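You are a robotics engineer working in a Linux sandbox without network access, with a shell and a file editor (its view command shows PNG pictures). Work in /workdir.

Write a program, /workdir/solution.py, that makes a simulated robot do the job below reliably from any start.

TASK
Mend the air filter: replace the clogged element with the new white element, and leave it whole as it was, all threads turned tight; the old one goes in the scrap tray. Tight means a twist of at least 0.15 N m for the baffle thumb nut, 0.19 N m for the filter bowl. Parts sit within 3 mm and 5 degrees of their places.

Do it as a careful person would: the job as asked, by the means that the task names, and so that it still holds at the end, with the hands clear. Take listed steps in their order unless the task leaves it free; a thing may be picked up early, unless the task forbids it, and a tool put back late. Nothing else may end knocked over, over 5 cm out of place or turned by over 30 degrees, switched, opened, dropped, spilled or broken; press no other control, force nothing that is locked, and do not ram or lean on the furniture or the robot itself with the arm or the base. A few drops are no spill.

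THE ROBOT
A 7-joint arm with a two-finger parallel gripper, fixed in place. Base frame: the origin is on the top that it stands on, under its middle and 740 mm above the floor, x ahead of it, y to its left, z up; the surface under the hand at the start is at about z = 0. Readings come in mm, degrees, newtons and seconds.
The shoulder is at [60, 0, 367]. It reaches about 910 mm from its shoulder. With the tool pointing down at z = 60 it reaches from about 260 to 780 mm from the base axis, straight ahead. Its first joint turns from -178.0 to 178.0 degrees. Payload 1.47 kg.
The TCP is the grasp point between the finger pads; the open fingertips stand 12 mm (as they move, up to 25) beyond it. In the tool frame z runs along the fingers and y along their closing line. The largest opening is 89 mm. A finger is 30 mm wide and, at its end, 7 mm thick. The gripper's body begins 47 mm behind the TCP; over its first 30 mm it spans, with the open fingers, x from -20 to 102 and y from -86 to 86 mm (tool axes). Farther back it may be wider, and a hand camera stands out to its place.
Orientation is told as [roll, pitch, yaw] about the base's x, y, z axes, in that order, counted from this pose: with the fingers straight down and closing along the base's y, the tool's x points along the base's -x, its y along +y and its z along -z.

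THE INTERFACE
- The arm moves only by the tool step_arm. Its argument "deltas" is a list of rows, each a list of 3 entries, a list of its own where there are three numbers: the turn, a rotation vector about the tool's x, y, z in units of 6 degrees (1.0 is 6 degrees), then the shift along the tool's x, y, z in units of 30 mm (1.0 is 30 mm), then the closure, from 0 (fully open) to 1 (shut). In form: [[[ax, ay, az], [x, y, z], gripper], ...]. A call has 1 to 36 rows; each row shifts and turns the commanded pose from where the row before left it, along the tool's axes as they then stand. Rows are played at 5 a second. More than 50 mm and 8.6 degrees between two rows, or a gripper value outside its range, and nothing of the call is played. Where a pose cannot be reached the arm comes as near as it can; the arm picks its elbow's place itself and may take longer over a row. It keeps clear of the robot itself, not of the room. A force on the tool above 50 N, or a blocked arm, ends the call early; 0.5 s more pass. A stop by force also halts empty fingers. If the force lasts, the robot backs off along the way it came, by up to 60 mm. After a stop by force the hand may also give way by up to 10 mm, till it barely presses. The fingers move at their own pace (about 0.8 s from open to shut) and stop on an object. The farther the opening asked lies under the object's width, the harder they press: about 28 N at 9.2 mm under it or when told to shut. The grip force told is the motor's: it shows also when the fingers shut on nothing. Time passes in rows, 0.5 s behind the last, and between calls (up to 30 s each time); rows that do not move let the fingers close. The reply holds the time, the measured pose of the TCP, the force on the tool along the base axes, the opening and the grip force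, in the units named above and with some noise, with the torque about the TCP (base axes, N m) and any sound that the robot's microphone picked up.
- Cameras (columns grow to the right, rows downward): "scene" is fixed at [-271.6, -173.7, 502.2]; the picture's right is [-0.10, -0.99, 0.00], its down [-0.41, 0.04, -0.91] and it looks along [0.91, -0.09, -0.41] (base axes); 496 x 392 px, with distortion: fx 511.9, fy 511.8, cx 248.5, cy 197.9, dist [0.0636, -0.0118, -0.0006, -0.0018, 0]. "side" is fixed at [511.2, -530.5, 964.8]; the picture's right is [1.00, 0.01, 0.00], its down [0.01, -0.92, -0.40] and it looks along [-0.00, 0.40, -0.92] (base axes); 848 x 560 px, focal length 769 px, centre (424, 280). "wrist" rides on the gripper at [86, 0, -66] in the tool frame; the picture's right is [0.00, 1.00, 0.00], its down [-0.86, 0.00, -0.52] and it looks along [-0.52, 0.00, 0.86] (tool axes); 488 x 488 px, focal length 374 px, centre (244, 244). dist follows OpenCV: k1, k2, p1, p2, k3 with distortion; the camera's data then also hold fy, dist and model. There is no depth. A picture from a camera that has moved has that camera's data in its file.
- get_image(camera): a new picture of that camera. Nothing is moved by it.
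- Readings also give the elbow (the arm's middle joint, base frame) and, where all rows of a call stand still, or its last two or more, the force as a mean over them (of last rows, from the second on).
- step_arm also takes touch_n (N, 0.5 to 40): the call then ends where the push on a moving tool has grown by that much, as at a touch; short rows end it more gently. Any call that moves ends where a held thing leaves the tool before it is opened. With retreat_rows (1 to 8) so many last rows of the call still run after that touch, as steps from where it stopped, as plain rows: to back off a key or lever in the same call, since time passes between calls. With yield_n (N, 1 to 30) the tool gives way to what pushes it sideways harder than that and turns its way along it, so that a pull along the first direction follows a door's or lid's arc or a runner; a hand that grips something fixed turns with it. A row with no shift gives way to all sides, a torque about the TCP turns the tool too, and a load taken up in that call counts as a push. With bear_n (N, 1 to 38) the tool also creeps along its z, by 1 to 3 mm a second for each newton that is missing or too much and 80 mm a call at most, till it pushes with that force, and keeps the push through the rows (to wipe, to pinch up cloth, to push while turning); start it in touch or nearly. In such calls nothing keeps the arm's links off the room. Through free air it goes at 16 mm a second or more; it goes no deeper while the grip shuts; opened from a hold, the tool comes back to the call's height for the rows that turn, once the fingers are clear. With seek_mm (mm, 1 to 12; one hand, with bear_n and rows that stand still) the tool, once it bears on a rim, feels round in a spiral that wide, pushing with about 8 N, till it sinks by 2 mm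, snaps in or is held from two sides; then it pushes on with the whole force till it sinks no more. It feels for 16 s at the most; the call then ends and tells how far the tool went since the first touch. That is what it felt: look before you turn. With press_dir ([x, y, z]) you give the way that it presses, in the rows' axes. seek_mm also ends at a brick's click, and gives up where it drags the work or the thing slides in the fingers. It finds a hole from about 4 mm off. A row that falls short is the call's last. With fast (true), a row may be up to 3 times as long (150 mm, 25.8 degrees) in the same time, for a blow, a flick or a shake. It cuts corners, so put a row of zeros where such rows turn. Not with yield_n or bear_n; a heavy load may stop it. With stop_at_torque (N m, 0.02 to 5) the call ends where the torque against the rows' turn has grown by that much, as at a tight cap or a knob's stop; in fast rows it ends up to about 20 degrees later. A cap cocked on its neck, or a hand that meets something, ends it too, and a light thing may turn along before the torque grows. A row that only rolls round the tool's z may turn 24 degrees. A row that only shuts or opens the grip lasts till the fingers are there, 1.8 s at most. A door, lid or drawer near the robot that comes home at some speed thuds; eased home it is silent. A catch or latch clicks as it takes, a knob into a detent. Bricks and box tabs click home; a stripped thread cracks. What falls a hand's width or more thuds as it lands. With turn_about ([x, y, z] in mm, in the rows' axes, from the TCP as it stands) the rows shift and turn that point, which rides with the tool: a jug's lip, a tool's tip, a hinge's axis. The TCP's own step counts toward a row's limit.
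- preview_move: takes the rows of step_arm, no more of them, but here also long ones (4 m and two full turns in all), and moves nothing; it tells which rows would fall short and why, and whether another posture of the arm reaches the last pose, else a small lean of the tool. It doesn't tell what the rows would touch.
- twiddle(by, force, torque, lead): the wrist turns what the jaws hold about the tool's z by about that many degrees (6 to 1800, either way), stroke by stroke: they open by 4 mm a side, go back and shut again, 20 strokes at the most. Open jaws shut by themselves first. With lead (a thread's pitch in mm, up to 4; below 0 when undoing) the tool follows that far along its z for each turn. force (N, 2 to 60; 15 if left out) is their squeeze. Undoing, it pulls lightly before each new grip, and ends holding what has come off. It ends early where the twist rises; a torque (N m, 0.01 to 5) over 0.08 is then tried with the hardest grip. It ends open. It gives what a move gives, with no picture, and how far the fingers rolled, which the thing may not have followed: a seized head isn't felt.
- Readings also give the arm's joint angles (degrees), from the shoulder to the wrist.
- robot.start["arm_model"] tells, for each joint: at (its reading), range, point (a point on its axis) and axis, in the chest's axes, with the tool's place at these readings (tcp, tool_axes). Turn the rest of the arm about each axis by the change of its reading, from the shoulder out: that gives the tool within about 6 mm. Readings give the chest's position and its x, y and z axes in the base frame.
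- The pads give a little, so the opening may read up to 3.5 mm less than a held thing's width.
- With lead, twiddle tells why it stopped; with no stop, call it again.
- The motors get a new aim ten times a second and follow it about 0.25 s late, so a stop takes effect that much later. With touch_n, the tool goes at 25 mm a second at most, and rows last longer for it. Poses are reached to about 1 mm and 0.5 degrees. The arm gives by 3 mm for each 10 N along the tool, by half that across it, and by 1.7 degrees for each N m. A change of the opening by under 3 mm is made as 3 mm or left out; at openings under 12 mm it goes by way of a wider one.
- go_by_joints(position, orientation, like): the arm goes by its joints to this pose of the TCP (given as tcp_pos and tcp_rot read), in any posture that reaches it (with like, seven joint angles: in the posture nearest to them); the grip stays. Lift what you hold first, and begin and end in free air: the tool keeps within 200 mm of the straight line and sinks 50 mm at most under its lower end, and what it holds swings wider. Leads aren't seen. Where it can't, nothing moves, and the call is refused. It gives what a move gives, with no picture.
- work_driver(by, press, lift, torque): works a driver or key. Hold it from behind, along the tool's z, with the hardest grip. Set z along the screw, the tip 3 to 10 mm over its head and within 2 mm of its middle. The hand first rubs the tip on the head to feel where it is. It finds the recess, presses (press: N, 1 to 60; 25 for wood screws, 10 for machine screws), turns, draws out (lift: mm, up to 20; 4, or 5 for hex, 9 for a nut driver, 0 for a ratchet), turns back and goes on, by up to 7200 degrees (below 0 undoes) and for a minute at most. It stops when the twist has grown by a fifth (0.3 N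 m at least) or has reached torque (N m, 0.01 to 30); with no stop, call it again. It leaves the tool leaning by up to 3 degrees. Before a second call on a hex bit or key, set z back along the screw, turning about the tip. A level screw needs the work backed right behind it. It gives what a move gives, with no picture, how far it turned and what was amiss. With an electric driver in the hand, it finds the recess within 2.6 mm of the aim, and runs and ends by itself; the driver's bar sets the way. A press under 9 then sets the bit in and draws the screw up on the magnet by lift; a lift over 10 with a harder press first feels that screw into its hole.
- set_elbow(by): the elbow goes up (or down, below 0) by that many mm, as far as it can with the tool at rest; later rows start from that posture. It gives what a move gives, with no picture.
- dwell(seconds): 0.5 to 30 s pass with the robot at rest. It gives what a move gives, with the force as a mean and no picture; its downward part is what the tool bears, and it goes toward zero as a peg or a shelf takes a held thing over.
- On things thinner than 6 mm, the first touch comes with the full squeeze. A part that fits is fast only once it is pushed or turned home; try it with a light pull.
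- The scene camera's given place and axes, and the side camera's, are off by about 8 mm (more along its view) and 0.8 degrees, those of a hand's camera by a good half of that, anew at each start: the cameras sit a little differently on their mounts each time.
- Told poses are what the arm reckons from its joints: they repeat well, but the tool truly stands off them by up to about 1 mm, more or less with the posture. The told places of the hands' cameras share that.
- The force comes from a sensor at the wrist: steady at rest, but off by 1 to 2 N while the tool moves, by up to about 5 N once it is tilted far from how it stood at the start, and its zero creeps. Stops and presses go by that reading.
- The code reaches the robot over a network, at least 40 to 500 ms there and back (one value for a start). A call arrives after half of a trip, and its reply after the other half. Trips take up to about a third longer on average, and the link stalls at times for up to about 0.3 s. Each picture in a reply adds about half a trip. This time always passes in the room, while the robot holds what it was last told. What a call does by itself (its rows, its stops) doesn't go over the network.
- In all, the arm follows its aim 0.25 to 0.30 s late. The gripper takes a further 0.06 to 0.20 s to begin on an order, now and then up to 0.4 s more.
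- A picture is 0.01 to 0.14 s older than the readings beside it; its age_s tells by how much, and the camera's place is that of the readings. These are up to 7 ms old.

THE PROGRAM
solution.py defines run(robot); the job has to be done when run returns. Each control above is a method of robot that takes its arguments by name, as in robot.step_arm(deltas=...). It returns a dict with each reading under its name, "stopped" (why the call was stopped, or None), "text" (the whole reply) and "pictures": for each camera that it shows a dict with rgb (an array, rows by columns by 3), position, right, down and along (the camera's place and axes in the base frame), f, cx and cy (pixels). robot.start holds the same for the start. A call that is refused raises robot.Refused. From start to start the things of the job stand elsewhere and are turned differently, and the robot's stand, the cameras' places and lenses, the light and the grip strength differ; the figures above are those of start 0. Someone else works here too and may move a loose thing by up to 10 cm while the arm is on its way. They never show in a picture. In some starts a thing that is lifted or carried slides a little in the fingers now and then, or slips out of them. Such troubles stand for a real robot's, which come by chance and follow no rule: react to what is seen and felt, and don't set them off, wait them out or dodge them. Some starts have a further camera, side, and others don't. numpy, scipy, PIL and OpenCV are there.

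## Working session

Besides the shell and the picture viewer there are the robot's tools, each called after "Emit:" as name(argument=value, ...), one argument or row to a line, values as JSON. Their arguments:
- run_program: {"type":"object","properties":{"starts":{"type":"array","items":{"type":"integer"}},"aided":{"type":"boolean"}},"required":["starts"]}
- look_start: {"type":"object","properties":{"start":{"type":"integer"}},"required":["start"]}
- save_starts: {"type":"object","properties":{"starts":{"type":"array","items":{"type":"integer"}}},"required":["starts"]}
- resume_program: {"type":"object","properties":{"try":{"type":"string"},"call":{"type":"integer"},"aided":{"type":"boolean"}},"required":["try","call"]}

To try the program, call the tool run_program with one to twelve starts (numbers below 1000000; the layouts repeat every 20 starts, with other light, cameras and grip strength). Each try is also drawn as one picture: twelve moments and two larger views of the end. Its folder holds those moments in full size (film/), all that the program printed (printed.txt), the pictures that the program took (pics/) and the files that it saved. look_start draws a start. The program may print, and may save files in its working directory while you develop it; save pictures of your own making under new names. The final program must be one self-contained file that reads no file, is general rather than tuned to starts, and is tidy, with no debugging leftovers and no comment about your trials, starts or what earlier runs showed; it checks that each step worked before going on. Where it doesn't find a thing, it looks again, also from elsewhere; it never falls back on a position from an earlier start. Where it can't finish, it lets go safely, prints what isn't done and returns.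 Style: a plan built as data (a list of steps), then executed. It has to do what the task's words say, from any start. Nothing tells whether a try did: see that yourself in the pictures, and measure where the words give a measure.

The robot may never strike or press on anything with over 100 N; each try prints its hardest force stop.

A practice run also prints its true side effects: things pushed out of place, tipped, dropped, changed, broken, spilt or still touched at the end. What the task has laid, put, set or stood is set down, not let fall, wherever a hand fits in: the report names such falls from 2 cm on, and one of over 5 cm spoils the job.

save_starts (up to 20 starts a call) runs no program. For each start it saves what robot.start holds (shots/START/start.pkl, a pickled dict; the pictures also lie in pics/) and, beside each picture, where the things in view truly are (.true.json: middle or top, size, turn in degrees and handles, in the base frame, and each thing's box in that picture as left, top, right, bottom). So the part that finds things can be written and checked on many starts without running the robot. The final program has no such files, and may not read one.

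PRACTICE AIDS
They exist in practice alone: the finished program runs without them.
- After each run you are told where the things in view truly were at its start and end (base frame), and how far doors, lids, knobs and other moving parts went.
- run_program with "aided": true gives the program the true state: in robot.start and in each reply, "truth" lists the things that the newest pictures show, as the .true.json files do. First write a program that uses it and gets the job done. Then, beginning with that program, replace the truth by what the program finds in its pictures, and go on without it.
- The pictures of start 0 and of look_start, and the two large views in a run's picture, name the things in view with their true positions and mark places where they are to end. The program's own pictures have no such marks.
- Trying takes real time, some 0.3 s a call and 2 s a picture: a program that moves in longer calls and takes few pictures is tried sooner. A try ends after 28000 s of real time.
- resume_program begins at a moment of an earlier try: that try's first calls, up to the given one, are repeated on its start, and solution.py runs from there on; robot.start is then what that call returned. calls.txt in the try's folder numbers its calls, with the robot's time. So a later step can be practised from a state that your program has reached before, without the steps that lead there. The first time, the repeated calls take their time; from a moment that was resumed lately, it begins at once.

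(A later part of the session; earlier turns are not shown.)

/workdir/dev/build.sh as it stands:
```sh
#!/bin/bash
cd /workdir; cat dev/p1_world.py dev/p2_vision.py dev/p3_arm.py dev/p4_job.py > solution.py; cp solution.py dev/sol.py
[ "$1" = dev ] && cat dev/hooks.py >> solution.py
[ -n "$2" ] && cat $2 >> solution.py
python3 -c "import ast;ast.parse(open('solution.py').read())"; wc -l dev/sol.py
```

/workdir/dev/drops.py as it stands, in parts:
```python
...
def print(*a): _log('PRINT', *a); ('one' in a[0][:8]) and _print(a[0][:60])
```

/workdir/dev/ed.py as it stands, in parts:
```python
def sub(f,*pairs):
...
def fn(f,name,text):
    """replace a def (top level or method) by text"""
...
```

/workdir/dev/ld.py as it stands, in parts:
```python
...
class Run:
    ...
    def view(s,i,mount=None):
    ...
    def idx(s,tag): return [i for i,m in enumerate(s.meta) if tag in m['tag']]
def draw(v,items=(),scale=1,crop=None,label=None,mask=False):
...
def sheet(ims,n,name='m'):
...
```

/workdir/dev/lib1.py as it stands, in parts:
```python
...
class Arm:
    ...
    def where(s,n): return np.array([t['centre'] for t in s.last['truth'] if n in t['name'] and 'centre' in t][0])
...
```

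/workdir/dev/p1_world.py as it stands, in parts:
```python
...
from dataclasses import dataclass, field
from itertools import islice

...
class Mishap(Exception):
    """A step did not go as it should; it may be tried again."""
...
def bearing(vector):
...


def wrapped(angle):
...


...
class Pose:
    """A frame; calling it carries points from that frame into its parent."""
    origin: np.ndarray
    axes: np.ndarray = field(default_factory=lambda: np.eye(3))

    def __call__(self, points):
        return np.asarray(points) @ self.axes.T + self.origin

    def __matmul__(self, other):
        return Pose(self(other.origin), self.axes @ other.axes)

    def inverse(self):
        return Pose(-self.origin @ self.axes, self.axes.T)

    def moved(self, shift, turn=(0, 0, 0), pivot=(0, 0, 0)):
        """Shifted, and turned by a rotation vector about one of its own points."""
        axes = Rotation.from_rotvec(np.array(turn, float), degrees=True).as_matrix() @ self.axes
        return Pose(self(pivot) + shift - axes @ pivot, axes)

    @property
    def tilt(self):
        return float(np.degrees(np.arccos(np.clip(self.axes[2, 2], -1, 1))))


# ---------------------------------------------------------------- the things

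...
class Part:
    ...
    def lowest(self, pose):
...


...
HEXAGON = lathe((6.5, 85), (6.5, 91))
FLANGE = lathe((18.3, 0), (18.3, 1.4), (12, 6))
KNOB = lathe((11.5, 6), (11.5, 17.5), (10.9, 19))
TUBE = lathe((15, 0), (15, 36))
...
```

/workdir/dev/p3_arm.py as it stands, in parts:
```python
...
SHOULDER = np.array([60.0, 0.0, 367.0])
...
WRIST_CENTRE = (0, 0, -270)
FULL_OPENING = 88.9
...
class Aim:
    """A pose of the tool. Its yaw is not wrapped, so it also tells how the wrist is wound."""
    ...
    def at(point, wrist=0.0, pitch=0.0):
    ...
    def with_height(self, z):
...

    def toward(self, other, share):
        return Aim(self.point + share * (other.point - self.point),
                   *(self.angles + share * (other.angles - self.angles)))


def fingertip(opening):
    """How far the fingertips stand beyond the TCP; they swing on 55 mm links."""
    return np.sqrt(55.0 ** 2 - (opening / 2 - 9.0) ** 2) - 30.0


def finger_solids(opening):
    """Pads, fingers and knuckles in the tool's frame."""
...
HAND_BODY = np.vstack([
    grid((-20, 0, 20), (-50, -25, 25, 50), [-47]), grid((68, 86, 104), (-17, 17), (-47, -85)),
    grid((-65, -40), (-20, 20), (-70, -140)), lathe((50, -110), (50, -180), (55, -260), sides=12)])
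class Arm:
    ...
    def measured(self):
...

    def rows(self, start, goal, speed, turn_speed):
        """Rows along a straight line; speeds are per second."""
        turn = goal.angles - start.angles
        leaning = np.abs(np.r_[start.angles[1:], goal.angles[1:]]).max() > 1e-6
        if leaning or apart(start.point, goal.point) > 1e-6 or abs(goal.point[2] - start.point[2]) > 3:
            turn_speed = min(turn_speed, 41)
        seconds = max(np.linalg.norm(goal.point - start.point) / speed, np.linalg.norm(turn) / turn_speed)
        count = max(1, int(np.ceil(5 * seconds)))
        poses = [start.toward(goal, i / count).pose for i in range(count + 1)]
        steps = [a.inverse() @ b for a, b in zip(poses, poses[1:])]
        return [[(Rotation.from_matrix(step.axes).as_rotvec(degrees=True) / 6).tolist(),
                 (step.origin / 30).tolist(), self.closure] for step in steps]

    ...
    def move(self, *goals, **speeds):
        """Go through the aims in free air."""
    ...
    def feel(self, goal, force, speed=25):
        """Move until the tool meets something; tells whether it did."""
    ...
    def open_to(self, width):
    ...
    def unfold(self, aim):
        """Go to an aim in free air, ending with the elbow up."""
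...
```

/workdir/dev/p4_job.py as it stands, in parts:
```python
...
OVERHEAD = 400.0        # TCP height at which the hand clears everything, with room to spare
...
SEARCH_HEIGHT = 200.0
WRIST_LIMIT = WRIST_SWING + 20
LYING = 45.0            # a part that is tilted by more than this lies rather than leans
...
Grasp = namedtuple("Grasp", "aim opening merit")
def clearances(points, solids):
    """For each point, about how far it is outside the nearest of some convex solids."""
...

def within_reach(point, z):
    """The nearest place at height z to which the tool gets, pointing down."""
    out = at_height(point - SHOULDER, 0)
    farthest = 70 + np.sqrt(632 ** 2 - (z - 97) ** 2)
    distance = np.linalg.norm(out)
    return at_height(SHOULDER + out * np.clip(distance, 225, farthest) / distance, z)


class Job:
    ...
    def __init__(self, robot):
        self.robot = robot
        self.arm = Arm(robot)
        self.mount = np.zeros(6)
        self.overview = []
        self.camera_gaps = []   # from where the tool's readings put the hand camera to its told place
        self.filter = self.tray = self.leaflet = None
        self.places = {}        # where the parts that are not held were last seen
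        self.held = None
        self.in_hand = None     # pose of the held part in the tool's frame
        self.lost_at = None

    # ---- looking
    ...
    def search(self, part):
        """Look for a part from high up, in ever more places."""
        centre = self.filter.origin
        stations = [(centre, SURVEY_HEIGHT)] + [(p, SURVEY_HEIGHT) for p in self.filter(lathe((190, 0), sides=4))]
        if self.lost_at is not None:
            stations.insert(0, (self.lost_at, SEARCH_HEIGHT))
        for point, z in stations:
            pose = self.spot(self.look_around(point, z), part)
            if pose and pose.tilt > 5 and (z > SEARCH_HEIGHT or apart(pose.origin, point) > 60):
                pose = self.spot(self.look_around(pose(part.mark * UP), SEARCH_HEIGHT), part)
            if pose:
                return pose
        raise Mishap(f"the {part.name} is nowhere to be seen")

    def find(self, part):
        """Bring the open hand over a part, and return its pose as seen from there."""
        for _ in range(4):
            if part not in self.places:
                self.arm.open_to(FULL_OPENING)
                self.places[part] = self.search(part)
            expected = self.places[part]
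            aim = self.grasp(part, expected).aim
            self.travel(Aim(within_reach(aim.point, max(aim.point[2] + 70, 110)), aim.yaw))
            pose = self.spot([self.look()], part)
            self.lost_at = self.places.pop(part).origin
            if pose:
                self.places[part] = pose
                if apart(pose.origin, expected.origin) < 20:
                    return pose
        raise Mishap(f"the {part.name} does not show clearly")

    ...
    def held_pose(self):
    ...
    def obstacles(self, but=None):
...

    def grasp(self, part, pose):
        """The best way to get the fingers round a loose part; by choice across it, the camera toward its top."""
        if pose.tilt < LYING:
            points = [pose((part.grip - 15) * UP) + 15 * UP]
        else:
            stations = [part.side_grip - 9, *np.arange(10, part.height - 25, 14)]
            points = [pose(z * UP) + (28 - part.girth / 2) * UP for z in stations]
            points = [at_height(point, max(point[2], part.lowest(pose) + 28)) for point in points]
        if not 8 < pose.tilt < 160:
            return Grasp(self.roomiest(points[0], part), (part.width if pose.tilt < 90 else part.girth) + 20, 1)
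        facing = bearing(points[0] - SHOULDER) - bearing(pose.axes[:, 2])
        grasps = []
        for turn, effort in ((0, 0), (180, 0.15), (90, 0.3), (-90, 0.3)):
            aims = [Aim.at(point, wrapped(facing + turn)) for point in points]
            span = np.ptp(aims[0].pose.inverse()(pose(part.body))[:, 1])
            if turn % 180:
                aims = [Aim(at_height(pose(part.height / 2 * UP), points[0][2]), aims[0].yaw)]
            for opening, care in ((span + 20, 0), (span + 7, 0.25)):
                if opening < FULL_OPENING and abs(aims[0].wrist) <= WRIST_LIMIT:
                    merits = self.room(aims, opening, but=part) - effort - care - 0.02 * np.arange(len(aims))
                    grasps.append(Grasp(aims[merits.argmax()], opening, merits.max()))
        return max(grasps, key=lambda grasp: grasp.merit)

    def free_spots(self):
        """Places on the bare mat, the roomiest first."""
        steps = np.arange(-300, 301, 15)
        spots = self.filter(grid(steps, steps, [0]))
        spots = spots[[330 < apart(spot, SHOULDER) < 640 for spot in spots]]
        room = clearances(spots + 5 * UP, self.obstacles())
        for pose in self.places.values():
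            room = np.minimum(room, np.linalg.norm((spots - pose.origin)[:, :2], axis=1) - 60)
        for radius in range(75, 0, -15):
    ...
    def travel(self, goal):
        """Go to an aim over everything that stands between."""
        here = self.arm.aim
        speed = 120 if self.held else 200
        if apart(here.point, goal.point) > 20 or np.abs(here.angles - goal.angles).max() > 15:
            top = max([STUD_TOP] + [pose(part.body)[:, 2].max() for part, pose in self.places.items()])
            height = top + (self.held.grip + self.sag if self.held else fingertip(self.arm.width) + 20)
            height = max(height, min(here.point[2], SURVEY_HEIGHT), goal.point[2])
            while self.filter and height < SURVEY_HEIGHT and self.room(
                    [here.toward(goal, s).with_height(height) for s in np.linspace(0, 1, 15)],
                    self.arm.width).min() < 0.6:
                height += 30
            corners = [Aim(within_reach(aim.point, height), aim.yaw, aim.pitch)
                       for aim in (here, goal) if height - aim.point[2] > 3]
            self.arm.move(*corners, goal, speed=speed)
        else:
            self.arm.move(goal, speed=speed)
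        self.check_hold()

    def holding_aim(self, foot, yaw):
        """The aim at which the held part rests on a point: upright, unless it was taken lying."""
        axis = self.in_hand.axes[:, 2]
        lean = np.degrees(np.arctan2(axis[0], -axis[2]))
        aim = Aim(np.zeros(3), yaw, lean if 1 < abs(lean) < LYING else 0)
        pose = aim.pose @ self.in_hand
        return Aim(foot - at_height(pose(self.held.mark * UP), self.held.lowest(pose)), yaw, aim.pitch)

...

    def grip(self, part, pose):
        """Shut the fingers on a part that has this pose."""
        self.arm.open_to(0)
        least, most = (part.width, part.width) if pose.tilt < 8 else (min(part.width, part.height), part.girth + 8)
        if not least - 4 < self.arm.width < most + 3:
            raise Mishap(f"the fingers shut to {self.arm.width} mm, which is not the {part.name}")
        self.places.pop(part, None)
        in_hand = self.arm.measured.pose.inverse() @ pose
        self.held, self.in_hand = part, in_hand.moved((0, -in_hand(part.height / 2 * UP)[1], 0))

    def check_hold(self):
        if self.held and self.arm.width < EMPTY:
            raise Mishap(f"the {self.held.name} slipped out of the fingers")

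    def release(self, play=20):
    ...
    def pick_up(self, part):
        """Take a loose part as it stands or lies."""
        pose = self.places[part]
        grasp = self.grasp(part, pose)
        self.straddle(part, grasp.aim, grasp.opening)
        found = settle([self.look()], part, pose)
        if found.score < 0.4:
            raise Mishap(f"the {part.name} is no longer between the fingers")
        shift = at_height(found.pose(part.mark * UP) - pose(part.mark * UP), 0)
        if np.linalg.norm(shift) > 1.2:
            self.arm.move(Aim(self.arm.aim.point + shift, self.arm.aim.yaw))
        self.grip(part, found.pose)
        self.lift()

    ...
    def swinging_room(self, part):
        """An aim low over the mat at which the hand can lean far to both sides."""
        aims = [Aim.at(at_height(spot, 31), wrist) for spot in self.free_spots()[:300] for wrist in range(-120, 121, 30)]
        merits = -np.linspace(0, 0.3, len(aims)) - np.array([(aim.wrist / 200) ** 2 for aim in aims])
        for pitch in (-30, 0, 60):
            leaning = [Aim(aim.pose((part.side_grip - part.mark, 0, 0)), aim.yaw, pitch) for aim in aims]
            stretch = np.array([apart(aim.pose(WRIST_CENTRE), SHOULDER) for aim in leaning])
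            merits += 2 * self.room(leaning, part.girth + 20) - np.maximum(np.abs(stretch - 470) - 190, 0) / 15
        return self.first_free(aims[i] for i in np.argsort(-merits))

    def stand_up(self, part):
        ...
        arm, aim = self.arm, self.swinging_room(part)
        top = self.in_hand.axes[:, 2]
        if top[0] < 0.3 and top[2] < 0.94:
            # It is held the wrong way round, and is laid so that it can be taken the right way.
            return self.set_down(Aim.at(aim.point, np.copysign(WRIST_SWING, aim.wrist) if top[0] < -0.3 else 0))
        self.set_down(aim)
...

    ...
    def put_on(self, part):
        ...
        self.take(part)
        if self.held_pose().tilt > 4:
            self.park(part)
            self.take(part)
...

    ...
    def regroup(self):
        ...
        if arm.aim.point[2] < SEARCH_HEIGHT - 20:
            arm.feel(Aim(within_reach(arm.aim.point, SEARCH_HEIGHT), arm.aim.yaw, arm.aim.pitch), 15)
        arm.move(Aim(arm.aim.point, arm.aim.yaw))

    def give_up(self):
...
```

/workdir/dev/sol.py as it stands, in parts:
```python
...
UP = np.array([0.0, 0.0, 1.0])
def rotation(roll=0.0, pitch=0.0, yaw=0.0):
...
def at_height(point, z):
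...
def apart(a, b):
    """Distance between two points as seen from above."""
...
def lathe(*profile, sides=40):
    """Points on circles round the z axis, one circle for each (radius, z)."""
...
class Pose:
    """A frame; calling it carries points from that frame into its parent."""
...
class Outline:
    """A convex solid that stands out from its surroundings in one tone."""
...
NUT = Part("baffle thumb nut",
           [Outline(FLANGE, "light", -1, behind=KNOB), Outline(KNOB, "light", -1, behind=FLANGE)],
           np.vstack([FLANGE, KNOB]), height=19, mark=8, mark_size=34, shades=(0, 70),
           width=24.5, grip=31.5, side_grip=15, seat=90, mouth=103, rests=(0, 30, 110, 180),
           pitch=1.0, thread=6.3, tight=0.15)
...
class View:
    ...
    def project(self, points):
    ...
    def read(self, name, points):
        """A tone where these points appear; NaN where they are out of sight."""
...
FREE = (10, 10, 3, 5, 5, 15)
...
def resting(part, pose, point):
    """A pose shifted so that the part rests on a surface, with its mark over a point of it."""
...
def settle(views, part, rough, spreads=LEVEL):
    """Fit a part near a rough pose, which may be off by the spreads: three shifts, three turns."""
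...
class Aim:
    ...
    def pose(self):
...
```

```bash
cd /workdir; cat > dev/l2.sh <<'E'
#!/bin/bash
awk -v a=$2 -v b=$3 '{n=substr($1,2)+0} n>=a&&n<=b' /workdir/runs/$1/log.txt | grep -v -E "${5:-settle|regroup|look_around>travel}" | sed -E 's/, /,/g; s/\.0([],)])/\1/g; s/ [0-9]+s\]/]/; s/ call / /; s/(park|scrap|put_on)>take>//; s/ F \[/ F[/; s/ Tz [-0-9.]*//; s/(filter|baffle thumb) //; s/ element//' | if [ -z "$J" ]; then sed -E 's/ J \[[^]]*\]//'; else cat; fi | cut -c1-${4:-150}
E
chmod +x dev/l2.sh; dev/l2.sh 016_start23 199 210; echo; dev/l2.sh 016_start29 149 159; echo; J=1 dev/l2.sh 016_start27 184 188 230; echo; J=1 dev/l2.sh 016_start25 190 193 230; echo; dev/l2.sh 016_start30 53 59 150 regroup
```

```text
[199] scrap>is_scrapped>find>travel [333.2,265.3,110] [0,-0.3,-85.7] F[0.2,0.4,0.3] w 89.0 0.0 
[200] PIC 33 scrap>is_scrapped>find>look
[200] SEE spot clogged ([333.2,266,-0.3],0,4) true ([333,265,18],0,0)
[201] find>travel [333.4,264.9,109.7] [0.1,-0.3,-85.7] F[0.3,0.3,0.1] w 89.0 0.0 
[202] PIC 34 find>look
[202] SEE spot clogged ([333.1,266.1,-0.1],0,5) true ([333,265,18],0,0)
[203] pick_up>straddle>open_to [333.4,265,109.7] [0.1,-0.3,-85.7] F[0.2,0.3,0.1] w 49.9 0.1 
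[204] pick_up>straddle>travel [332.8,265.7,71] [0,-0.3,-85.7] F[-0.1,0.1,-0.1] w 49.9 0.0 
[205] pick_up>straddle>feel [333.4,265,38.1] [0.1,-0.2,-85.7] F[0.4,0.2,0.2] w 49.9 0.0 
[206] PIC 35 pick_up>look
[207] pick_up>grip>open_to [333.3,264.9,38.3] [0.1,-0.2,-85.7] F[0.3,0.2,0.4] w 32.6 26.7 
[208] pick_up>lift>feel [333,265.6,49.6] [0.2,-0.2,-85.7] F[0.2,0.1,-0.9] w 32.6 26.9 ([334,266,30],11,0)
[209] scrap>locate_tray>travel [263.2,279.3,192] [-0.1,-0.3,-115.9] F[0.4,0.3,-1] w 32.6 26.6 ([265,279,172],154,0)
[210] scrap>locate_tray>travel [264.1,280.3,192.2] [0.3,0,-116] F[0.3,0,-0.6] w 32.6 26.8 ([266,280,172],154,1)

[151] PIC 17 find>search>look_around>look
[151] SEE spot nut ([539.6,-118.5,14.9],0,0) true ([540,-119,10],0,180)
[152] find>travel [540.4,-119.3,115.7] [-0.1,0.1,46.4] F[-0.2,0.2,0] w 88.8 0.1 
[153] find>travel [539.8,-118.6,117.1] [-0.2,0,46.4] F[-0.2,0.1,0] w 88.8 0.0 
[154] PIC 18 find>look
[154] SEE spot nut ([539.9,-118.2,14.9],0,-3) true ([540,-119,10],0,180)
[155] pick_up>straddle>open_to [539.7,-118.6,116.9] [-0.2,0,46.4] F[-0.2,0.1,-0.2] w 44.1 0.1 
[156] pick_up>straddle>travel [540.2,-118.9,69] [-0.2,0.1,46.5] F[-0.2,0.1,0] w 44.1 0.0 
[157] pick_up>straddle>feel [539.9,-118.5,46.4] [-0.2,0,46.5] F[-0.2,0,0] w 44.1 0.1 
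[158] PIC 19 pick_up>look
[159] pick_up>grip>open_to [539.8,-118.6,46.5] [-0.2,0,46.4] F[-0.2,0,0] w 0.0 20.4 
[159] PRINT Trouble: the fingers shut to 0.0 mm,which is not the nut.

[184] pick_up>lift>feel [349.6,-3,44.7] [0.2,-0.1,146.4] F[-0.3,0,-0.2] w 36.0 27.7 J [-4,16,0,163,-12,1,42] ([349,-3,27],12,90)
[185] scrap>locate_tray>travel [279.7,48.1,192.4] [0.1,0,-138] F[0,-0.3,0.1] w 36.0 27.4 J [11,-40,2,175,2,45,-31] ([279,47,175],160,90)
[186] PIC 26 scrap>locate_tray>look
[186] SEE tray ([273.9,50.9,0],0,132) true [275,51,15]
[187] scrap>set_down>travel [279.6,46.8,192] [0,17.7,-137.2] F[-0.1,0.1,0.1] w 36.0 27.7 J [45,-112,-81,181,-81,94,4] out of reach,approached as far as the arm can: row 3 (row 3: joint 4 at its end (1 is at the shoulder); short by
[187] PRINT Trouble: the arm does not reach there.

[190] find>travel [718.2,-240.9,109.7] [-0.1,-0.3,160.3] F[0.3,-0.6,0.4] w 89.0 0.1 J [-20,64,-1,53,1,63,-1] 
[191] PIC 34 find>look
[191] SEE spot nut ([787.5,-264.9,19.2],177.9,-127,[787.3,-265.2,9.7]) true ([787,-264,10],0,180)
[192] pick_up>straddle>open_to [718.5,-241.1,109.6] [-0.1,-0.1,160.1] F[0,-0.5,0.4] w 57.0 0.2 J [-20,64,-1,54,1,62,-1] 
[193] pick_up>straddle>travel [739.7,-248.3,113.6] [-0.1,-0.2,160.1] F[0.1,-0.5,0.1] w 57.0 0.1 J [-20,80,-1,23,1,77,-0] out of reach,approached as far as the arm can: row 6 (row 6: the arm is stretched; short by 39.0 mm and 0.0 d
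[193] PRINT Trouble: the arm does not reach there.

[53] PIC 9 find>search>look_around>look
[53] settle bowl ([221,-107.6,19.9],60.6,-180,[178.3,-107.6,44]) 0.44 true ([318,-400,124],62,41)
[53] settle bowl ([297.6,-406,45.9],2.7,-2) 0.11 true ([318,-400,124],62,41)
[53] settle bowl ([287.8,-409.5,86.3],40.8,18,[318.2,-399.7,123.4]) 0.96 true ([318,-400,124],62,41)
[53] settle bowl ([287.8,-409.6,86.3],40.8,18,[318.2,-399.7,123.4]) 0.94 true ([318,-400,124],62,41)
[53] settle bowl ([319.4,-399.2,120.6],134.2,-162,[286.1,-410.2,86.5]) 0.57 true ([318,-400,124],62,41)
[53] settle bowl ([287.9,-409.3,86.2],40.4,17,[318.2,-399.8,123.5]) 0.9 true ([318,-400,124],62,41)
[53] settle bowl ([287.8,-409.6,86.3],40.8,18,[318.2,-399.7,123.4]) 0.93 true ([318,-400,124],62,41)
[53] settle bowl ([317.6,-397.2,120.1],135.6,-153,[287.2,-413,85.1]) 0.52 true ([318,-400,124],62,41)
[53] SEE spot bowl ([287.8,-409.5,86.3],40.8,18,[318.2,-399.7,123.4]) true ([318,-400,124],62,41)
[54] find>travel [315.9,-401.4,205.5] [0.2,-0.1,-162.2] F[-0.1,0.2,-0.2] w 88.7 0.0 
[55] PIC 10 find>look
[55] settle bowl ([287.9,-409.8,86.3],40.8,18,[318.3,-400,123.4]) 1.0 true ([318,-400,124],62,41)
[55] SEE spot bowl ([287.9,-409.8,86.3],40.8,18,[318.3,-400,123.4]) true ([318,-400,124],62,41)
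[56] pick_up>straddle>open_to [315.8,-401.5,205.5] [0.2,0,-162.4] F[-0.1,0.3,-0.2] w 73.9 0.1 
[57] pick_up>straddle>travel [316.2,-401.3,198.8] [0.2,-0.1,-161.9] F[0.2,-0.2,0.9] w 73.9 0.0 
[58] pick_up>straddle>feel [315.3,-401.4,135.4] [0.1,-0.1,-161.9] F[-0.3,0.1,0.1] w 73.9 0.0 
[59] PIC 11 pick_up>look
[59] settle bowl ([287.9,-409.8,86.3],40.8,18,[318.3,-400,123.4]) 0.0 true ([318,-400,124],62,41)
[59] PRINT Trouble: the bowl is no longer between the fingers.
```

```bash
cd /workdir; dev/l2.sh 016_start26 108 126 150 'regroup|travel|settle.* 0\.[0-4]'; J=1 dev/l2.sh 016_start24 399 406 260 'settle|PIC'; cd dev; cat > t3.py <<'E'
from ld import *
ims=[]
r=Run('016_start26'); 
ids=[i for i,m in enumerate(r.meta) if m['n']>104][:4]
for i in ids: ims.append(draw(r.view(i),[],0.7,label=f'{i}'))
r=Run('016_start29')
for i in (17,18,19): ims.append(draw(r.view(i),[],0.7,label=f'{i}'))
r=Run('016_start30')
for i in (11,): ims.append(draw(r.view(i),[],0.7,label=f'{i}'))
sheet(ims,4)
E
python3 t3.py
```

```text
[109] PIC 11 find>search>look_around>look
[111] PIC 12 find>search>look_around>look
[113] PIC 13 find>search>look_around>look
[113] settle nut ([466.5,239.6,18],109,18,[475.1,242.4,14.9]) 0.82 true ([475,242,15],-9,111)
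[113] SEE spot nut ([466.5,239.6,18],109,18,[475.1,242.4,14.9]) true ([475,242,15],-9,111)
[115] PIC 14 find>look
[115] SEE spot nut None true ([475,242,15],-9,111)
[116] find>open_to [471,241.7,110.5] [0,-0.1,-162.2] F[-0.1,0.8,0.1] w 88.9 0.1 
[118] PIC 15 find>search>look_around>look
[121] PIC 16 find>search>look_around>look
[123] PIC 17 find>search>look_around>look
[123] settle nut ([466.5,239.3,17.9],109.7,18,[475,242,14.7]) 0.85 true ([475,242,15],-9,111)
[123] SEE spot nut ([466.5,239.3,17.9],109.7,18,[475,242,14.7]) true ([475,242,15],-9,111)
[125] PIC 18 find>look
[125] SEE spot nut None true ([475,242,15],-9,111)
[126] find>open_to [471.5,241.4,109.7] [-0.2,0,-162.6] F[0.1,0.4,-0.3] w 88.9 0.1 
[400] put_on>find>search>look_around>travel [430.8,-289.6,340.2] [0,0,22.2] F[0.1,1,0.4] w 88.7 0.1 J [-147,-70,70,109,64,101,75] 
[401] SEE spot white ([148.8,271.2,14.3],66.3,72,[153.9,286.9,21.5]) true ([-286,-583,-725],-740,90)
[402] put_on>find>search>look_around>travel [153.7,289.6,259.3] [-0.1,0.1,132.1] F[0.2,0.4,0.4] w 88.7 0.1 J [-30,-116,54,146,76,131,55] out of reach,approached as far as the arm can: row 21 (row 21: the arm would meet the robot's body; short by 24.0 mm and 0.
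[402] PRINT Trouble: the arm does not reach there.
[403] regroup [153.8,289.7,259.6] [-0.1,0,132.1] F[0.2,0.2,0.3] w 88.7 0.0 J [-30,-116,54,146,75,131,55] 
[404] regroup [153.8,289.7,259.6] [-0.1,0,132.1] F[0.2,0.4,0.5] w 88.7 0.2 J [-30,-116,54,146,75,131,55] 
[405] put_on>find>open_to [153.8,289.7,259.6] [-0.1,0,132.1] F[0.4,0.3,0.2] w 88.7 0.0 J [-30,-116,54,146,75,131,55] 
[406] put_on>find>search>look_around>travel [153.8,289.7,259.6] [-0.1,0,132.1] F[0.2,0.3,0.3] w 88.7 0.0 J [-30,-116,54,146,75,131,55] out of reach,approached as far as the arm can: row 1 (row 1: the arm would meet the robot's body; short by 40.0 mm and 6.0 de
[406] PRINT Trouble: the arm does not reach there.
```

View /workdir/pics/m.png

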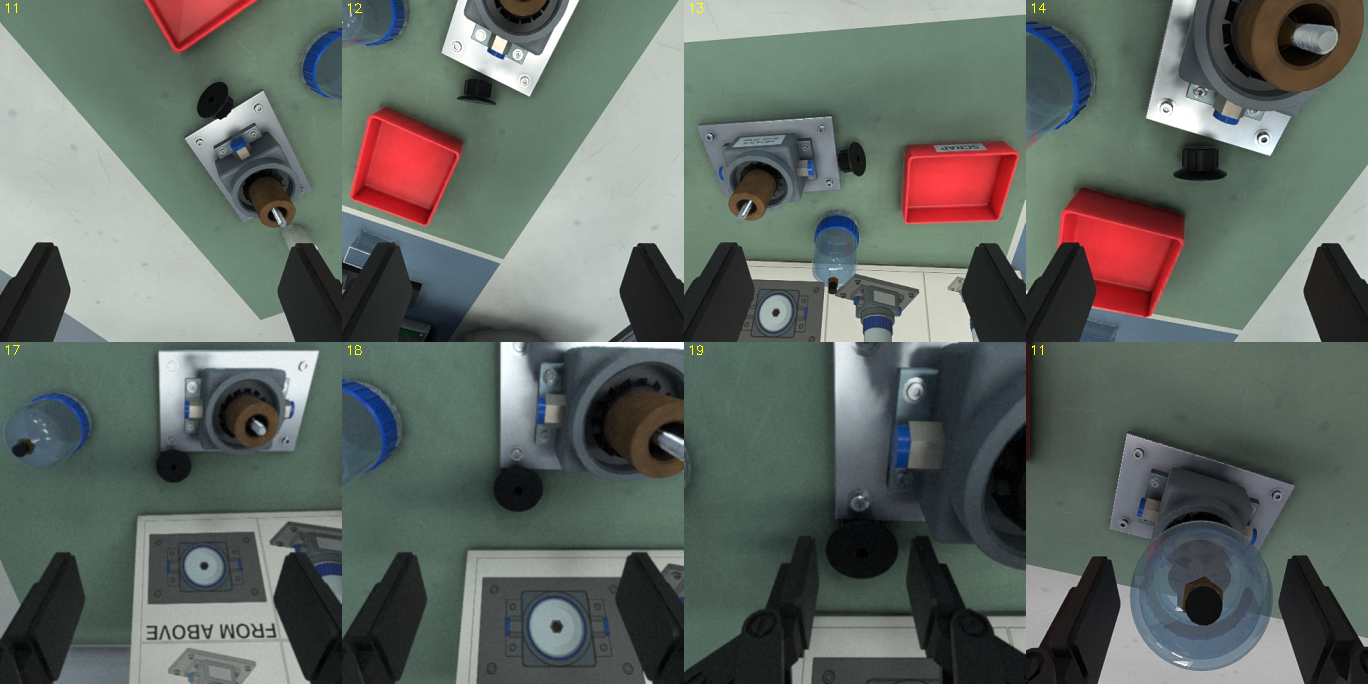

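```bash
cd /workdir/dev; cat > t3.py <<'E'
from ld import *
r=Run('016_start26'); p=Pose(np.array([466.5,239.4,18]),rotation(pitch=109.7,yaw=18))
vs=[r.view(i) for i in (11,12,13,14)]
f=settle(vs,NUT,p,FREE); print(f.score,f.pose.tilt,[round(settle([v],NUT,f.pose).score,2) for v in vs])
ims=[]
for v,s in zip(vs[1:],(5,5,4)):
    c=v.project(f.pose(8*UP)); h=200/s; ims.append(draw(v,[(NUT.outlines,f.pose,(255,0,0))],s,crop=(c[0]-h,c[1]-h*.8,c[0]+h,c[1]+h*.8)))
sheet(ims,3)
E
python3 t3.py
```

```text
0.7491166077738516 110.28000011542487 [np.float64(0.97), np.float64(0.73), np.float64(0.97), np.float64(0.52)]
```

View /workdir/pics/m.png

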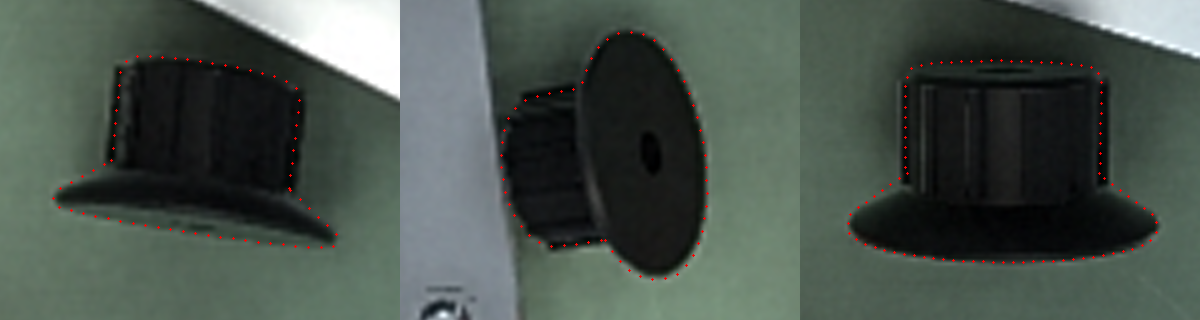

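```bash
cd /workdir/dev; python3 -c "
from ed import *
sub('p2_vision.py','LEVEL = (10, 10, 0.1, 0.01, 0.01, 15)','LEVEL = (10, 10, 0.005, 0.005, 0.005, 15)')"; ./build.sh dev; cat > t4.py <<'E'
from ld import *
r=Run('016_start26'); p=Pose(np.array([466.5,239.4,17.4]),rotation(pitch=110.5,yaw=18))
L=[([r.view(i)],p) for i in (11,12,13,14)]
r=Run('013_start26'); p=Pose(np.array([543,179,17.4]),rotation(pitch=110.5,yaw=-169)); L+=[([r.view(i)],p) for i in (15,17)]
U=[]
for s in (9,16,21,25,28,29):
    r=Run(f'014_start{s}')
    for i in r.idx('pick_up'):
        c=r.meta[i]['truth'][NUT.name]['centre']
        if apart(c,r.meta[i]['tool'][0])<5: U+=[([r.view(k)],Pose(at_height(c,0))) for k in (i-1,i)]
def setm(x):
    F=lathe((x[0],0),(x[0],x[1]),(12,x[2])); K=lathe((x[3],x[2]),(x[3],x[4]),(x[5],x[6]))
    NUT.outlines[:]=[Outline(F,"light",-1,behind=K),Outline(K,"light",-1,behind=F)]
def sc(x):
    setm(x); return [np.array([settle(v,NUT,q).score for v,q in S]) for S in (L,U)]
x=np.array([18.3,1.4,6,11.5,17.5,10.9,19]); s=sc(x); print([a.round(2) for a in s]); b=s[0].mean()+s[1].mean()
for step in (0.6,0.6,0.3,0.3):
    for k in range(7):
        for d in (step,-step):
            y=x.copy(); y[k]+=d; s=sc(y); v=s[0].mean()+s[1].mean()
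            if v>b+0.002: b,x=v,y; break
print(x,[a.round(2) for a in sc(x)])
E
python3 t4.py
```

```text
1353 dev/sol.py
[array([0.94, 0.73, 0.95, 0.49, 0.91, 0.91]), array([0.92, 0.77, 0.91, 0.84, 0.93, 0.89, 0.97, 0.86, 0.98, 0.88, 0.96,
       0.88, 0.98, 0.89, 1.  , 0.76])]
[18.3  0.8  7.2 12.1 17.5  9.7 19. ] [array([0.99, 0.89, 0.97, 0.76, 0.98, 0.98]), array([0.97, 0.9 , 1.  , 0.81, 1.  , 0.84, 1.  , 0.9 , 0.99, 0.9 , 1.  ,
       0.93, 1.  , 0.88, 1.  , 0.84])]
```

```bash
cd /workdir/dev; cat > e.py <<'E'
from ed import *
sub('p1_world.py','FLANGE = lathe((18.3, 0), (18.3, 1.4), (12, 6))','FLANGE = lathe((18.3, 0), (18.3, 0.8), (12, 7))',
'KNOB = lathe((11.5, 6), (11.5, 17.5), (10.9, 19))','KNOB = lathe((12.1, 7), (12.1, 17.5), (9.7, 19))','import islice','import islice, product')
sub('p3_arm.py','''    def toward(''','''    def reachable(self):
        """The nearest aim at this height that the arm reaches."""
        out = self.pose(WRIST_CENTRE) - SHOULDER
        distance = np.hypot(out[0], out[1])
        allowed = np.clip(distance, 225, 78 + np.sqrt(632 ** 2 - out[2] ** 2))
        return Aim(self.point + at_height(out, 0) * (allowed / distance - 1), self.yaw, self.pitch)

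    @property
    def shortfall(self):
        return apart(self.point, self.reachable().point)

    def toward(''','''def fingertip(''','''def within_reach(point, z):
    """The nearest place at height z to which the tool gets, pointing down."""
    return Aim.at(at_height(point, z)).reachable().point


def fingertip(''','''    def rows(self''','''    @property
    def is_contorted(self):
        """Whether the elbow has swung far out to one side."""
        return self.reading["elbow"][2] < SHOULDER[2] + 90 and abs(self.reading["joint angles"][4]) > 45

    def rows(self''')
P='p4_job.py'
fn(P,'within_reach','')
sub(P,'''        self.lost_at = None
''','''        self.rest_pitch = 0.0   # the tool's pitch at which the held part can be set down
        self.lost_at = None
''','''            self.travel(Aim(within_reach(aim.point, max(aim.point[2] + 70, 110)), aim.yaw))
''','''            self.travel(aim.with_height(max(aim.point[2] + 70, 110)).reachable())
''','''            corners = [Aim(within_reach(aim.point, height), aim.yaw, aim.pitch)
                       for aim in (here, goal) if height - aim.point[2] > 3]
''','''            corners = [aim.with_height(height).reachable() for aim in (here, goal) if height - aim.point[2] > 3]
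''','''        if self.held_pose().tilt > 4:
''','''        if abs(self.rest_pitch) > 4:
''','''        if top[0] < 0.3 and top[2] < 0.94:
''','''        if self.rest_pitch or top[0] < 0.3 and top[2] < 0.94:
''','''        if found.score < 0.4:
            raise Mishap(f"the {part.name} is no longer between the fingers")
        shift = at_height(found.pose(part.mark * UP) - pose(part.mark * UP), 0)
        if np.linalg.norm(shift) > 1.2:
            self.arm.move(Aim(self.arm.aim.point + shift, self.arm.aim.yaw))
        self.grip(part, found.pose)
''','''        if found.score > 0.4:
            shift, pose = at_height(found.pose(part.mark * UP) - pose(part.mark * UP), 0), found.pose
            if np.linalg.norm(shift) > 1.2:
                self.arm.move(Aim(self.arm.aim.point + shift, grasp.aim.yaw, grasp.aim.pitch))
        elif pose.tilt < 8:
            raise Mishap(f"the {part.name} is no longer between the fingers")
        self.grip(part, pose)
''','''            stretch = np.array([apart(aim.pose(WRIST_CENTRE), SHOULDER) for aim in leaning])
            merits += 2 * self.room(leaning, part.girth + 20) - np.maximum(np.abs(stretch - 470) - 190, 0) / 15
''','''            stretch = np.array([apart(aim.pose(WRIST_CENTRE), SHOULDER) for aim in leaning])
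            merits += 2 * self.room(leaning, part.girth + 20) - np.maximum(np.abs(stretch - 475) - 195, 0) / 15
''','''        for point, z in stations:
            pose =''','''        for point, z in stations:
            self.ease_arm()
            pose =''','''    def holding_aim(''','''    def ease_arm(self):
        if self.arm.is_contorted and not self.held:
            self.arm.move(self.arm.aim.with_height(OVERHEAD).reachable())
            self.arm.unfold(Aim.at(within_reach(self.filter.origin, OVERHEAD)))

    def holding_aim(''','''            arm.feel(Aim(within_reach(arm.aim.point, SEARCH_HEIGHT), arm.aim.yaw, arm.aim.pitch), 15)
        arm.move(Aim(arm.aim.point, arm.aim.yaw))
''','''            arm.feel(arm.aim.with_height(SEARCH_HEIGHT).reachable(), 15)
        self.ease_arm()
        arm.move(Aim(arm.aim.point, arm.aim.yaw).reachable())
''')
fn(P,'room','''
    def room(self, aims, *openings, but=None):
        """For each aim, the hand's clearance as a share of what is comfortable, up to 1."""
        hand = np.vstack([HAND_BODY] + [solid for opening in openings for solid in finger_solids(opening)])
        wanted = np.where(hand[:, 2] > -22, 10.0, 30.0)
        points = np.array([aim.pose(hand) for aim in aims])
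        return np.minimum(clearances(points, self.obstacles(but)) / wanted, 1).min(1)
''')
fn(P,'grasp','''
    def grasp(self, part, pose):
        """The best way to get the fingers round a part.

        By choice the tool is upright, wide open and centred, and it takes a fallen
        part across its axis, with the camera toward its top.
        """
        point, offsets = pose((part.grip - 15) * UP) + 15 * UP, (0, -7, 7)
        turns = [(0, 0), (180, 0.15)]
        if pose.tilt > LYING:
            point = pose((part.side_grip - 9) * UP)
            point[2] = 28 + max(point[2] - part.girth / 2, part.lowest(pose))
            turns += [(90, 0.3), (-90, 0.3)]
        wrists = [(wrist, (wrist / 400) ** 2) for wrist in range(-180, 180, 10)]
        if 8 < pose.tilt < 160:
            facing = bearing(point - SHOULDER) - bearing(pose.axes[:, 2])
            wrists = [(wrapped(facing + turn), effort) for turn, effort in turns]
        grasps = []
        for (wrist, effort), (play, care) in product(wrists, ((20, 0), (7, 0.25))):
            centred = Aim.at(point, wrist)
            across = centred.pose.inverse()(pose(part.body))[:, 1]
            span = part.width if pose.tilt < 8 else np.ptp(across)
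            if abs(wrist) <= WRIST_LIMIT and span + play < FULL_OPENING:
                ways = list(product(offsets, (0, 15, 30)))
                aims = [Aim(centred.pose((offset, (across.min() + across.max()) / 2, -pitch / 8)), centred.yaw, pitch)
                        for offset, pitch in ways]
                rooms = self.room(aims, span + play, span + play / 2, span, but=part)
                grasps += [Grasp(aim, span + play, room - effort - care - abs(offset) / 20 - pitch / 25 - aim.shortfall / 10)
                           for aim, room, (offset, pitch) in zip(aims, rooms, ways)]
        return max(grasps, key=lambda grasp: grasp.merit)
''')
fn(P,'holding_aim','''
    def holding_aim(self, point, yaw):
        """The aim at which the held part rests on a point."""
        pose = Aim(np.zeros(3), yaw, self.rest_pitch).pose @ self.in_hand
        return Aim(resting(self.held, pose, point).origin - pose.origin, yaw, self.rest_pitch)
''')
fn(P,'grip','''
    def grip(self, part, pose):
        """Shut the fingers on a part that has this pose."""
        self.arm.open_to(0)
        least, most = (part.width, part.width) if pose.tilt < 8 else (min(part.width, part.height), part.girth + 8)
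        if not least - 4 < self.arm.width < most + 1.8:
            raise Mishap(f"the fingers shut to {self.arm.width} mm, which is not the {part.name}")
        self.places.pop(part, None)
        in_hand = self.arm.measured.pose.inverse() @ pose
        self.held, self.in_hand = part, in_hand.moved((0, -in_hand(part.height / 2 * UP)[1], 0))
        top = in_hand.axes[:, 2]
        pitch = bearing((-top[2], top[0])) if pose.tilt < LYING else self.arm.aim.pitch
        self.rest_pitch = pitch if abs(pitch) > 2 else 0.0
''')
E
python3 e.py; ./build.sh dev; cat > t6.py <<'E'
import re,glob,numpy as np
for f in sorted(glob.glob('/workdir/runs/01[46]*/log.txt')):
    J=np.array([eval(m) for m in re.findall(r' J (\[.*?\])',open(f).read())])[3:]
    W=[float(m) for m in re.findall(r'grip>open_to .* w ([0-9.]+) ',open(f).read())]
    print(f.split('/')[-2],np.abs(J).max(0),[max([w for w in W if abs(w-k)<2.6],default=0) for k in (24.5,30,50)])
E
python3 t6.py
```

```text
1381 dev/sol.py
014_start16 [ 82.  59.  63. 158.  49.  65. 126.] [24.8, 30.0, 50.0]
014_start19 [ 92.  58.  74. 163.  59.  64. 129.] [24.9, 29.9, 49.9]
014_start21 [ 89.  59.  64. 170.  63.  65. 127.] [24.8, 30.0, 50.0]
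014_start23 [ 63.  73.  38. 153.  28.  66. 121.] [25.0, 30.1, 49.9]
014_start24 [ 56.  53.  42. 148.  36.  68. 119.] [24.8, 30.1, 50.0]
014_start25 [ 64.  59.  52. 155.  32.  65. 122.] [25.0, 30.1, 49.9]
014_start26 [ 51.  65.  37. 144.  31.  70. 118.] [24.8, 30.1, 50.0]
014_start27 [ 69.  41.  47. 176.  16.  67. 124.] [24.8, 30.1, 50.0]
014_start28 [ 63.  58.  45. 146.  38.  80. 121.] [24.8, 29.9, 50.0]
014_start29 [ 69.  58.  51. 164.  37.  65. 125.] [24.8, 30.0, 50.0]
014_start30 [ 99.  70.  48. 154.  42.  69. 122.] [24.9, 29.9, 49.9]
014_start9 [ 76.  59.  58. 163.  42.  65. 123.] [24.8, 30.0, 50.0]
016_start23 [112.  69. 150. 155.  56.  85. 149.] [25.0, 30.1, 49.9]
016_start24 [176. 116. 145. 162.  88. 131. 172.] [24.8, 30.1, 50.0]
016_start25 [ 82.  81.  44. 145.  32.  81. 121.] [25.0, 0, 49.9]
016_start26 [ 50.  43.  49. 132.  31.  70. 123.] [24.8, 0, 50.0]
016_start27 [103. 116. 112. 181. 149. 105. 122.] [24.8, 29.7, 50.0]
016_start28 [ 58.  90.  67. 155.  52.  69. 139.] [24.8, 29.9, 50.0]
016_start29 [ 94.  47.  76. 140.  58.  66. 143.] [24.8, 0, 50.0]
016_start30 [ 85.  26.  32. 128.  22.  65. 121.] [0, 0, 49.9]
```

```bash
cd /workdir/dev; python3 -c "
from ed import *
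sub('p3_arm.py','''self.reading[\"elbow\"][2] < SHOULDER[2] + 90 and abs(self.reading[\"joint angles\"][4]) > 45''','''max(abs(self.reading[\"joint angles\"][joint]) for joint in (2, 4)) > 65''')"; cd ..; dev/build.sh dev dev/drops.py
```

```text
1381 dev/sol.py
```

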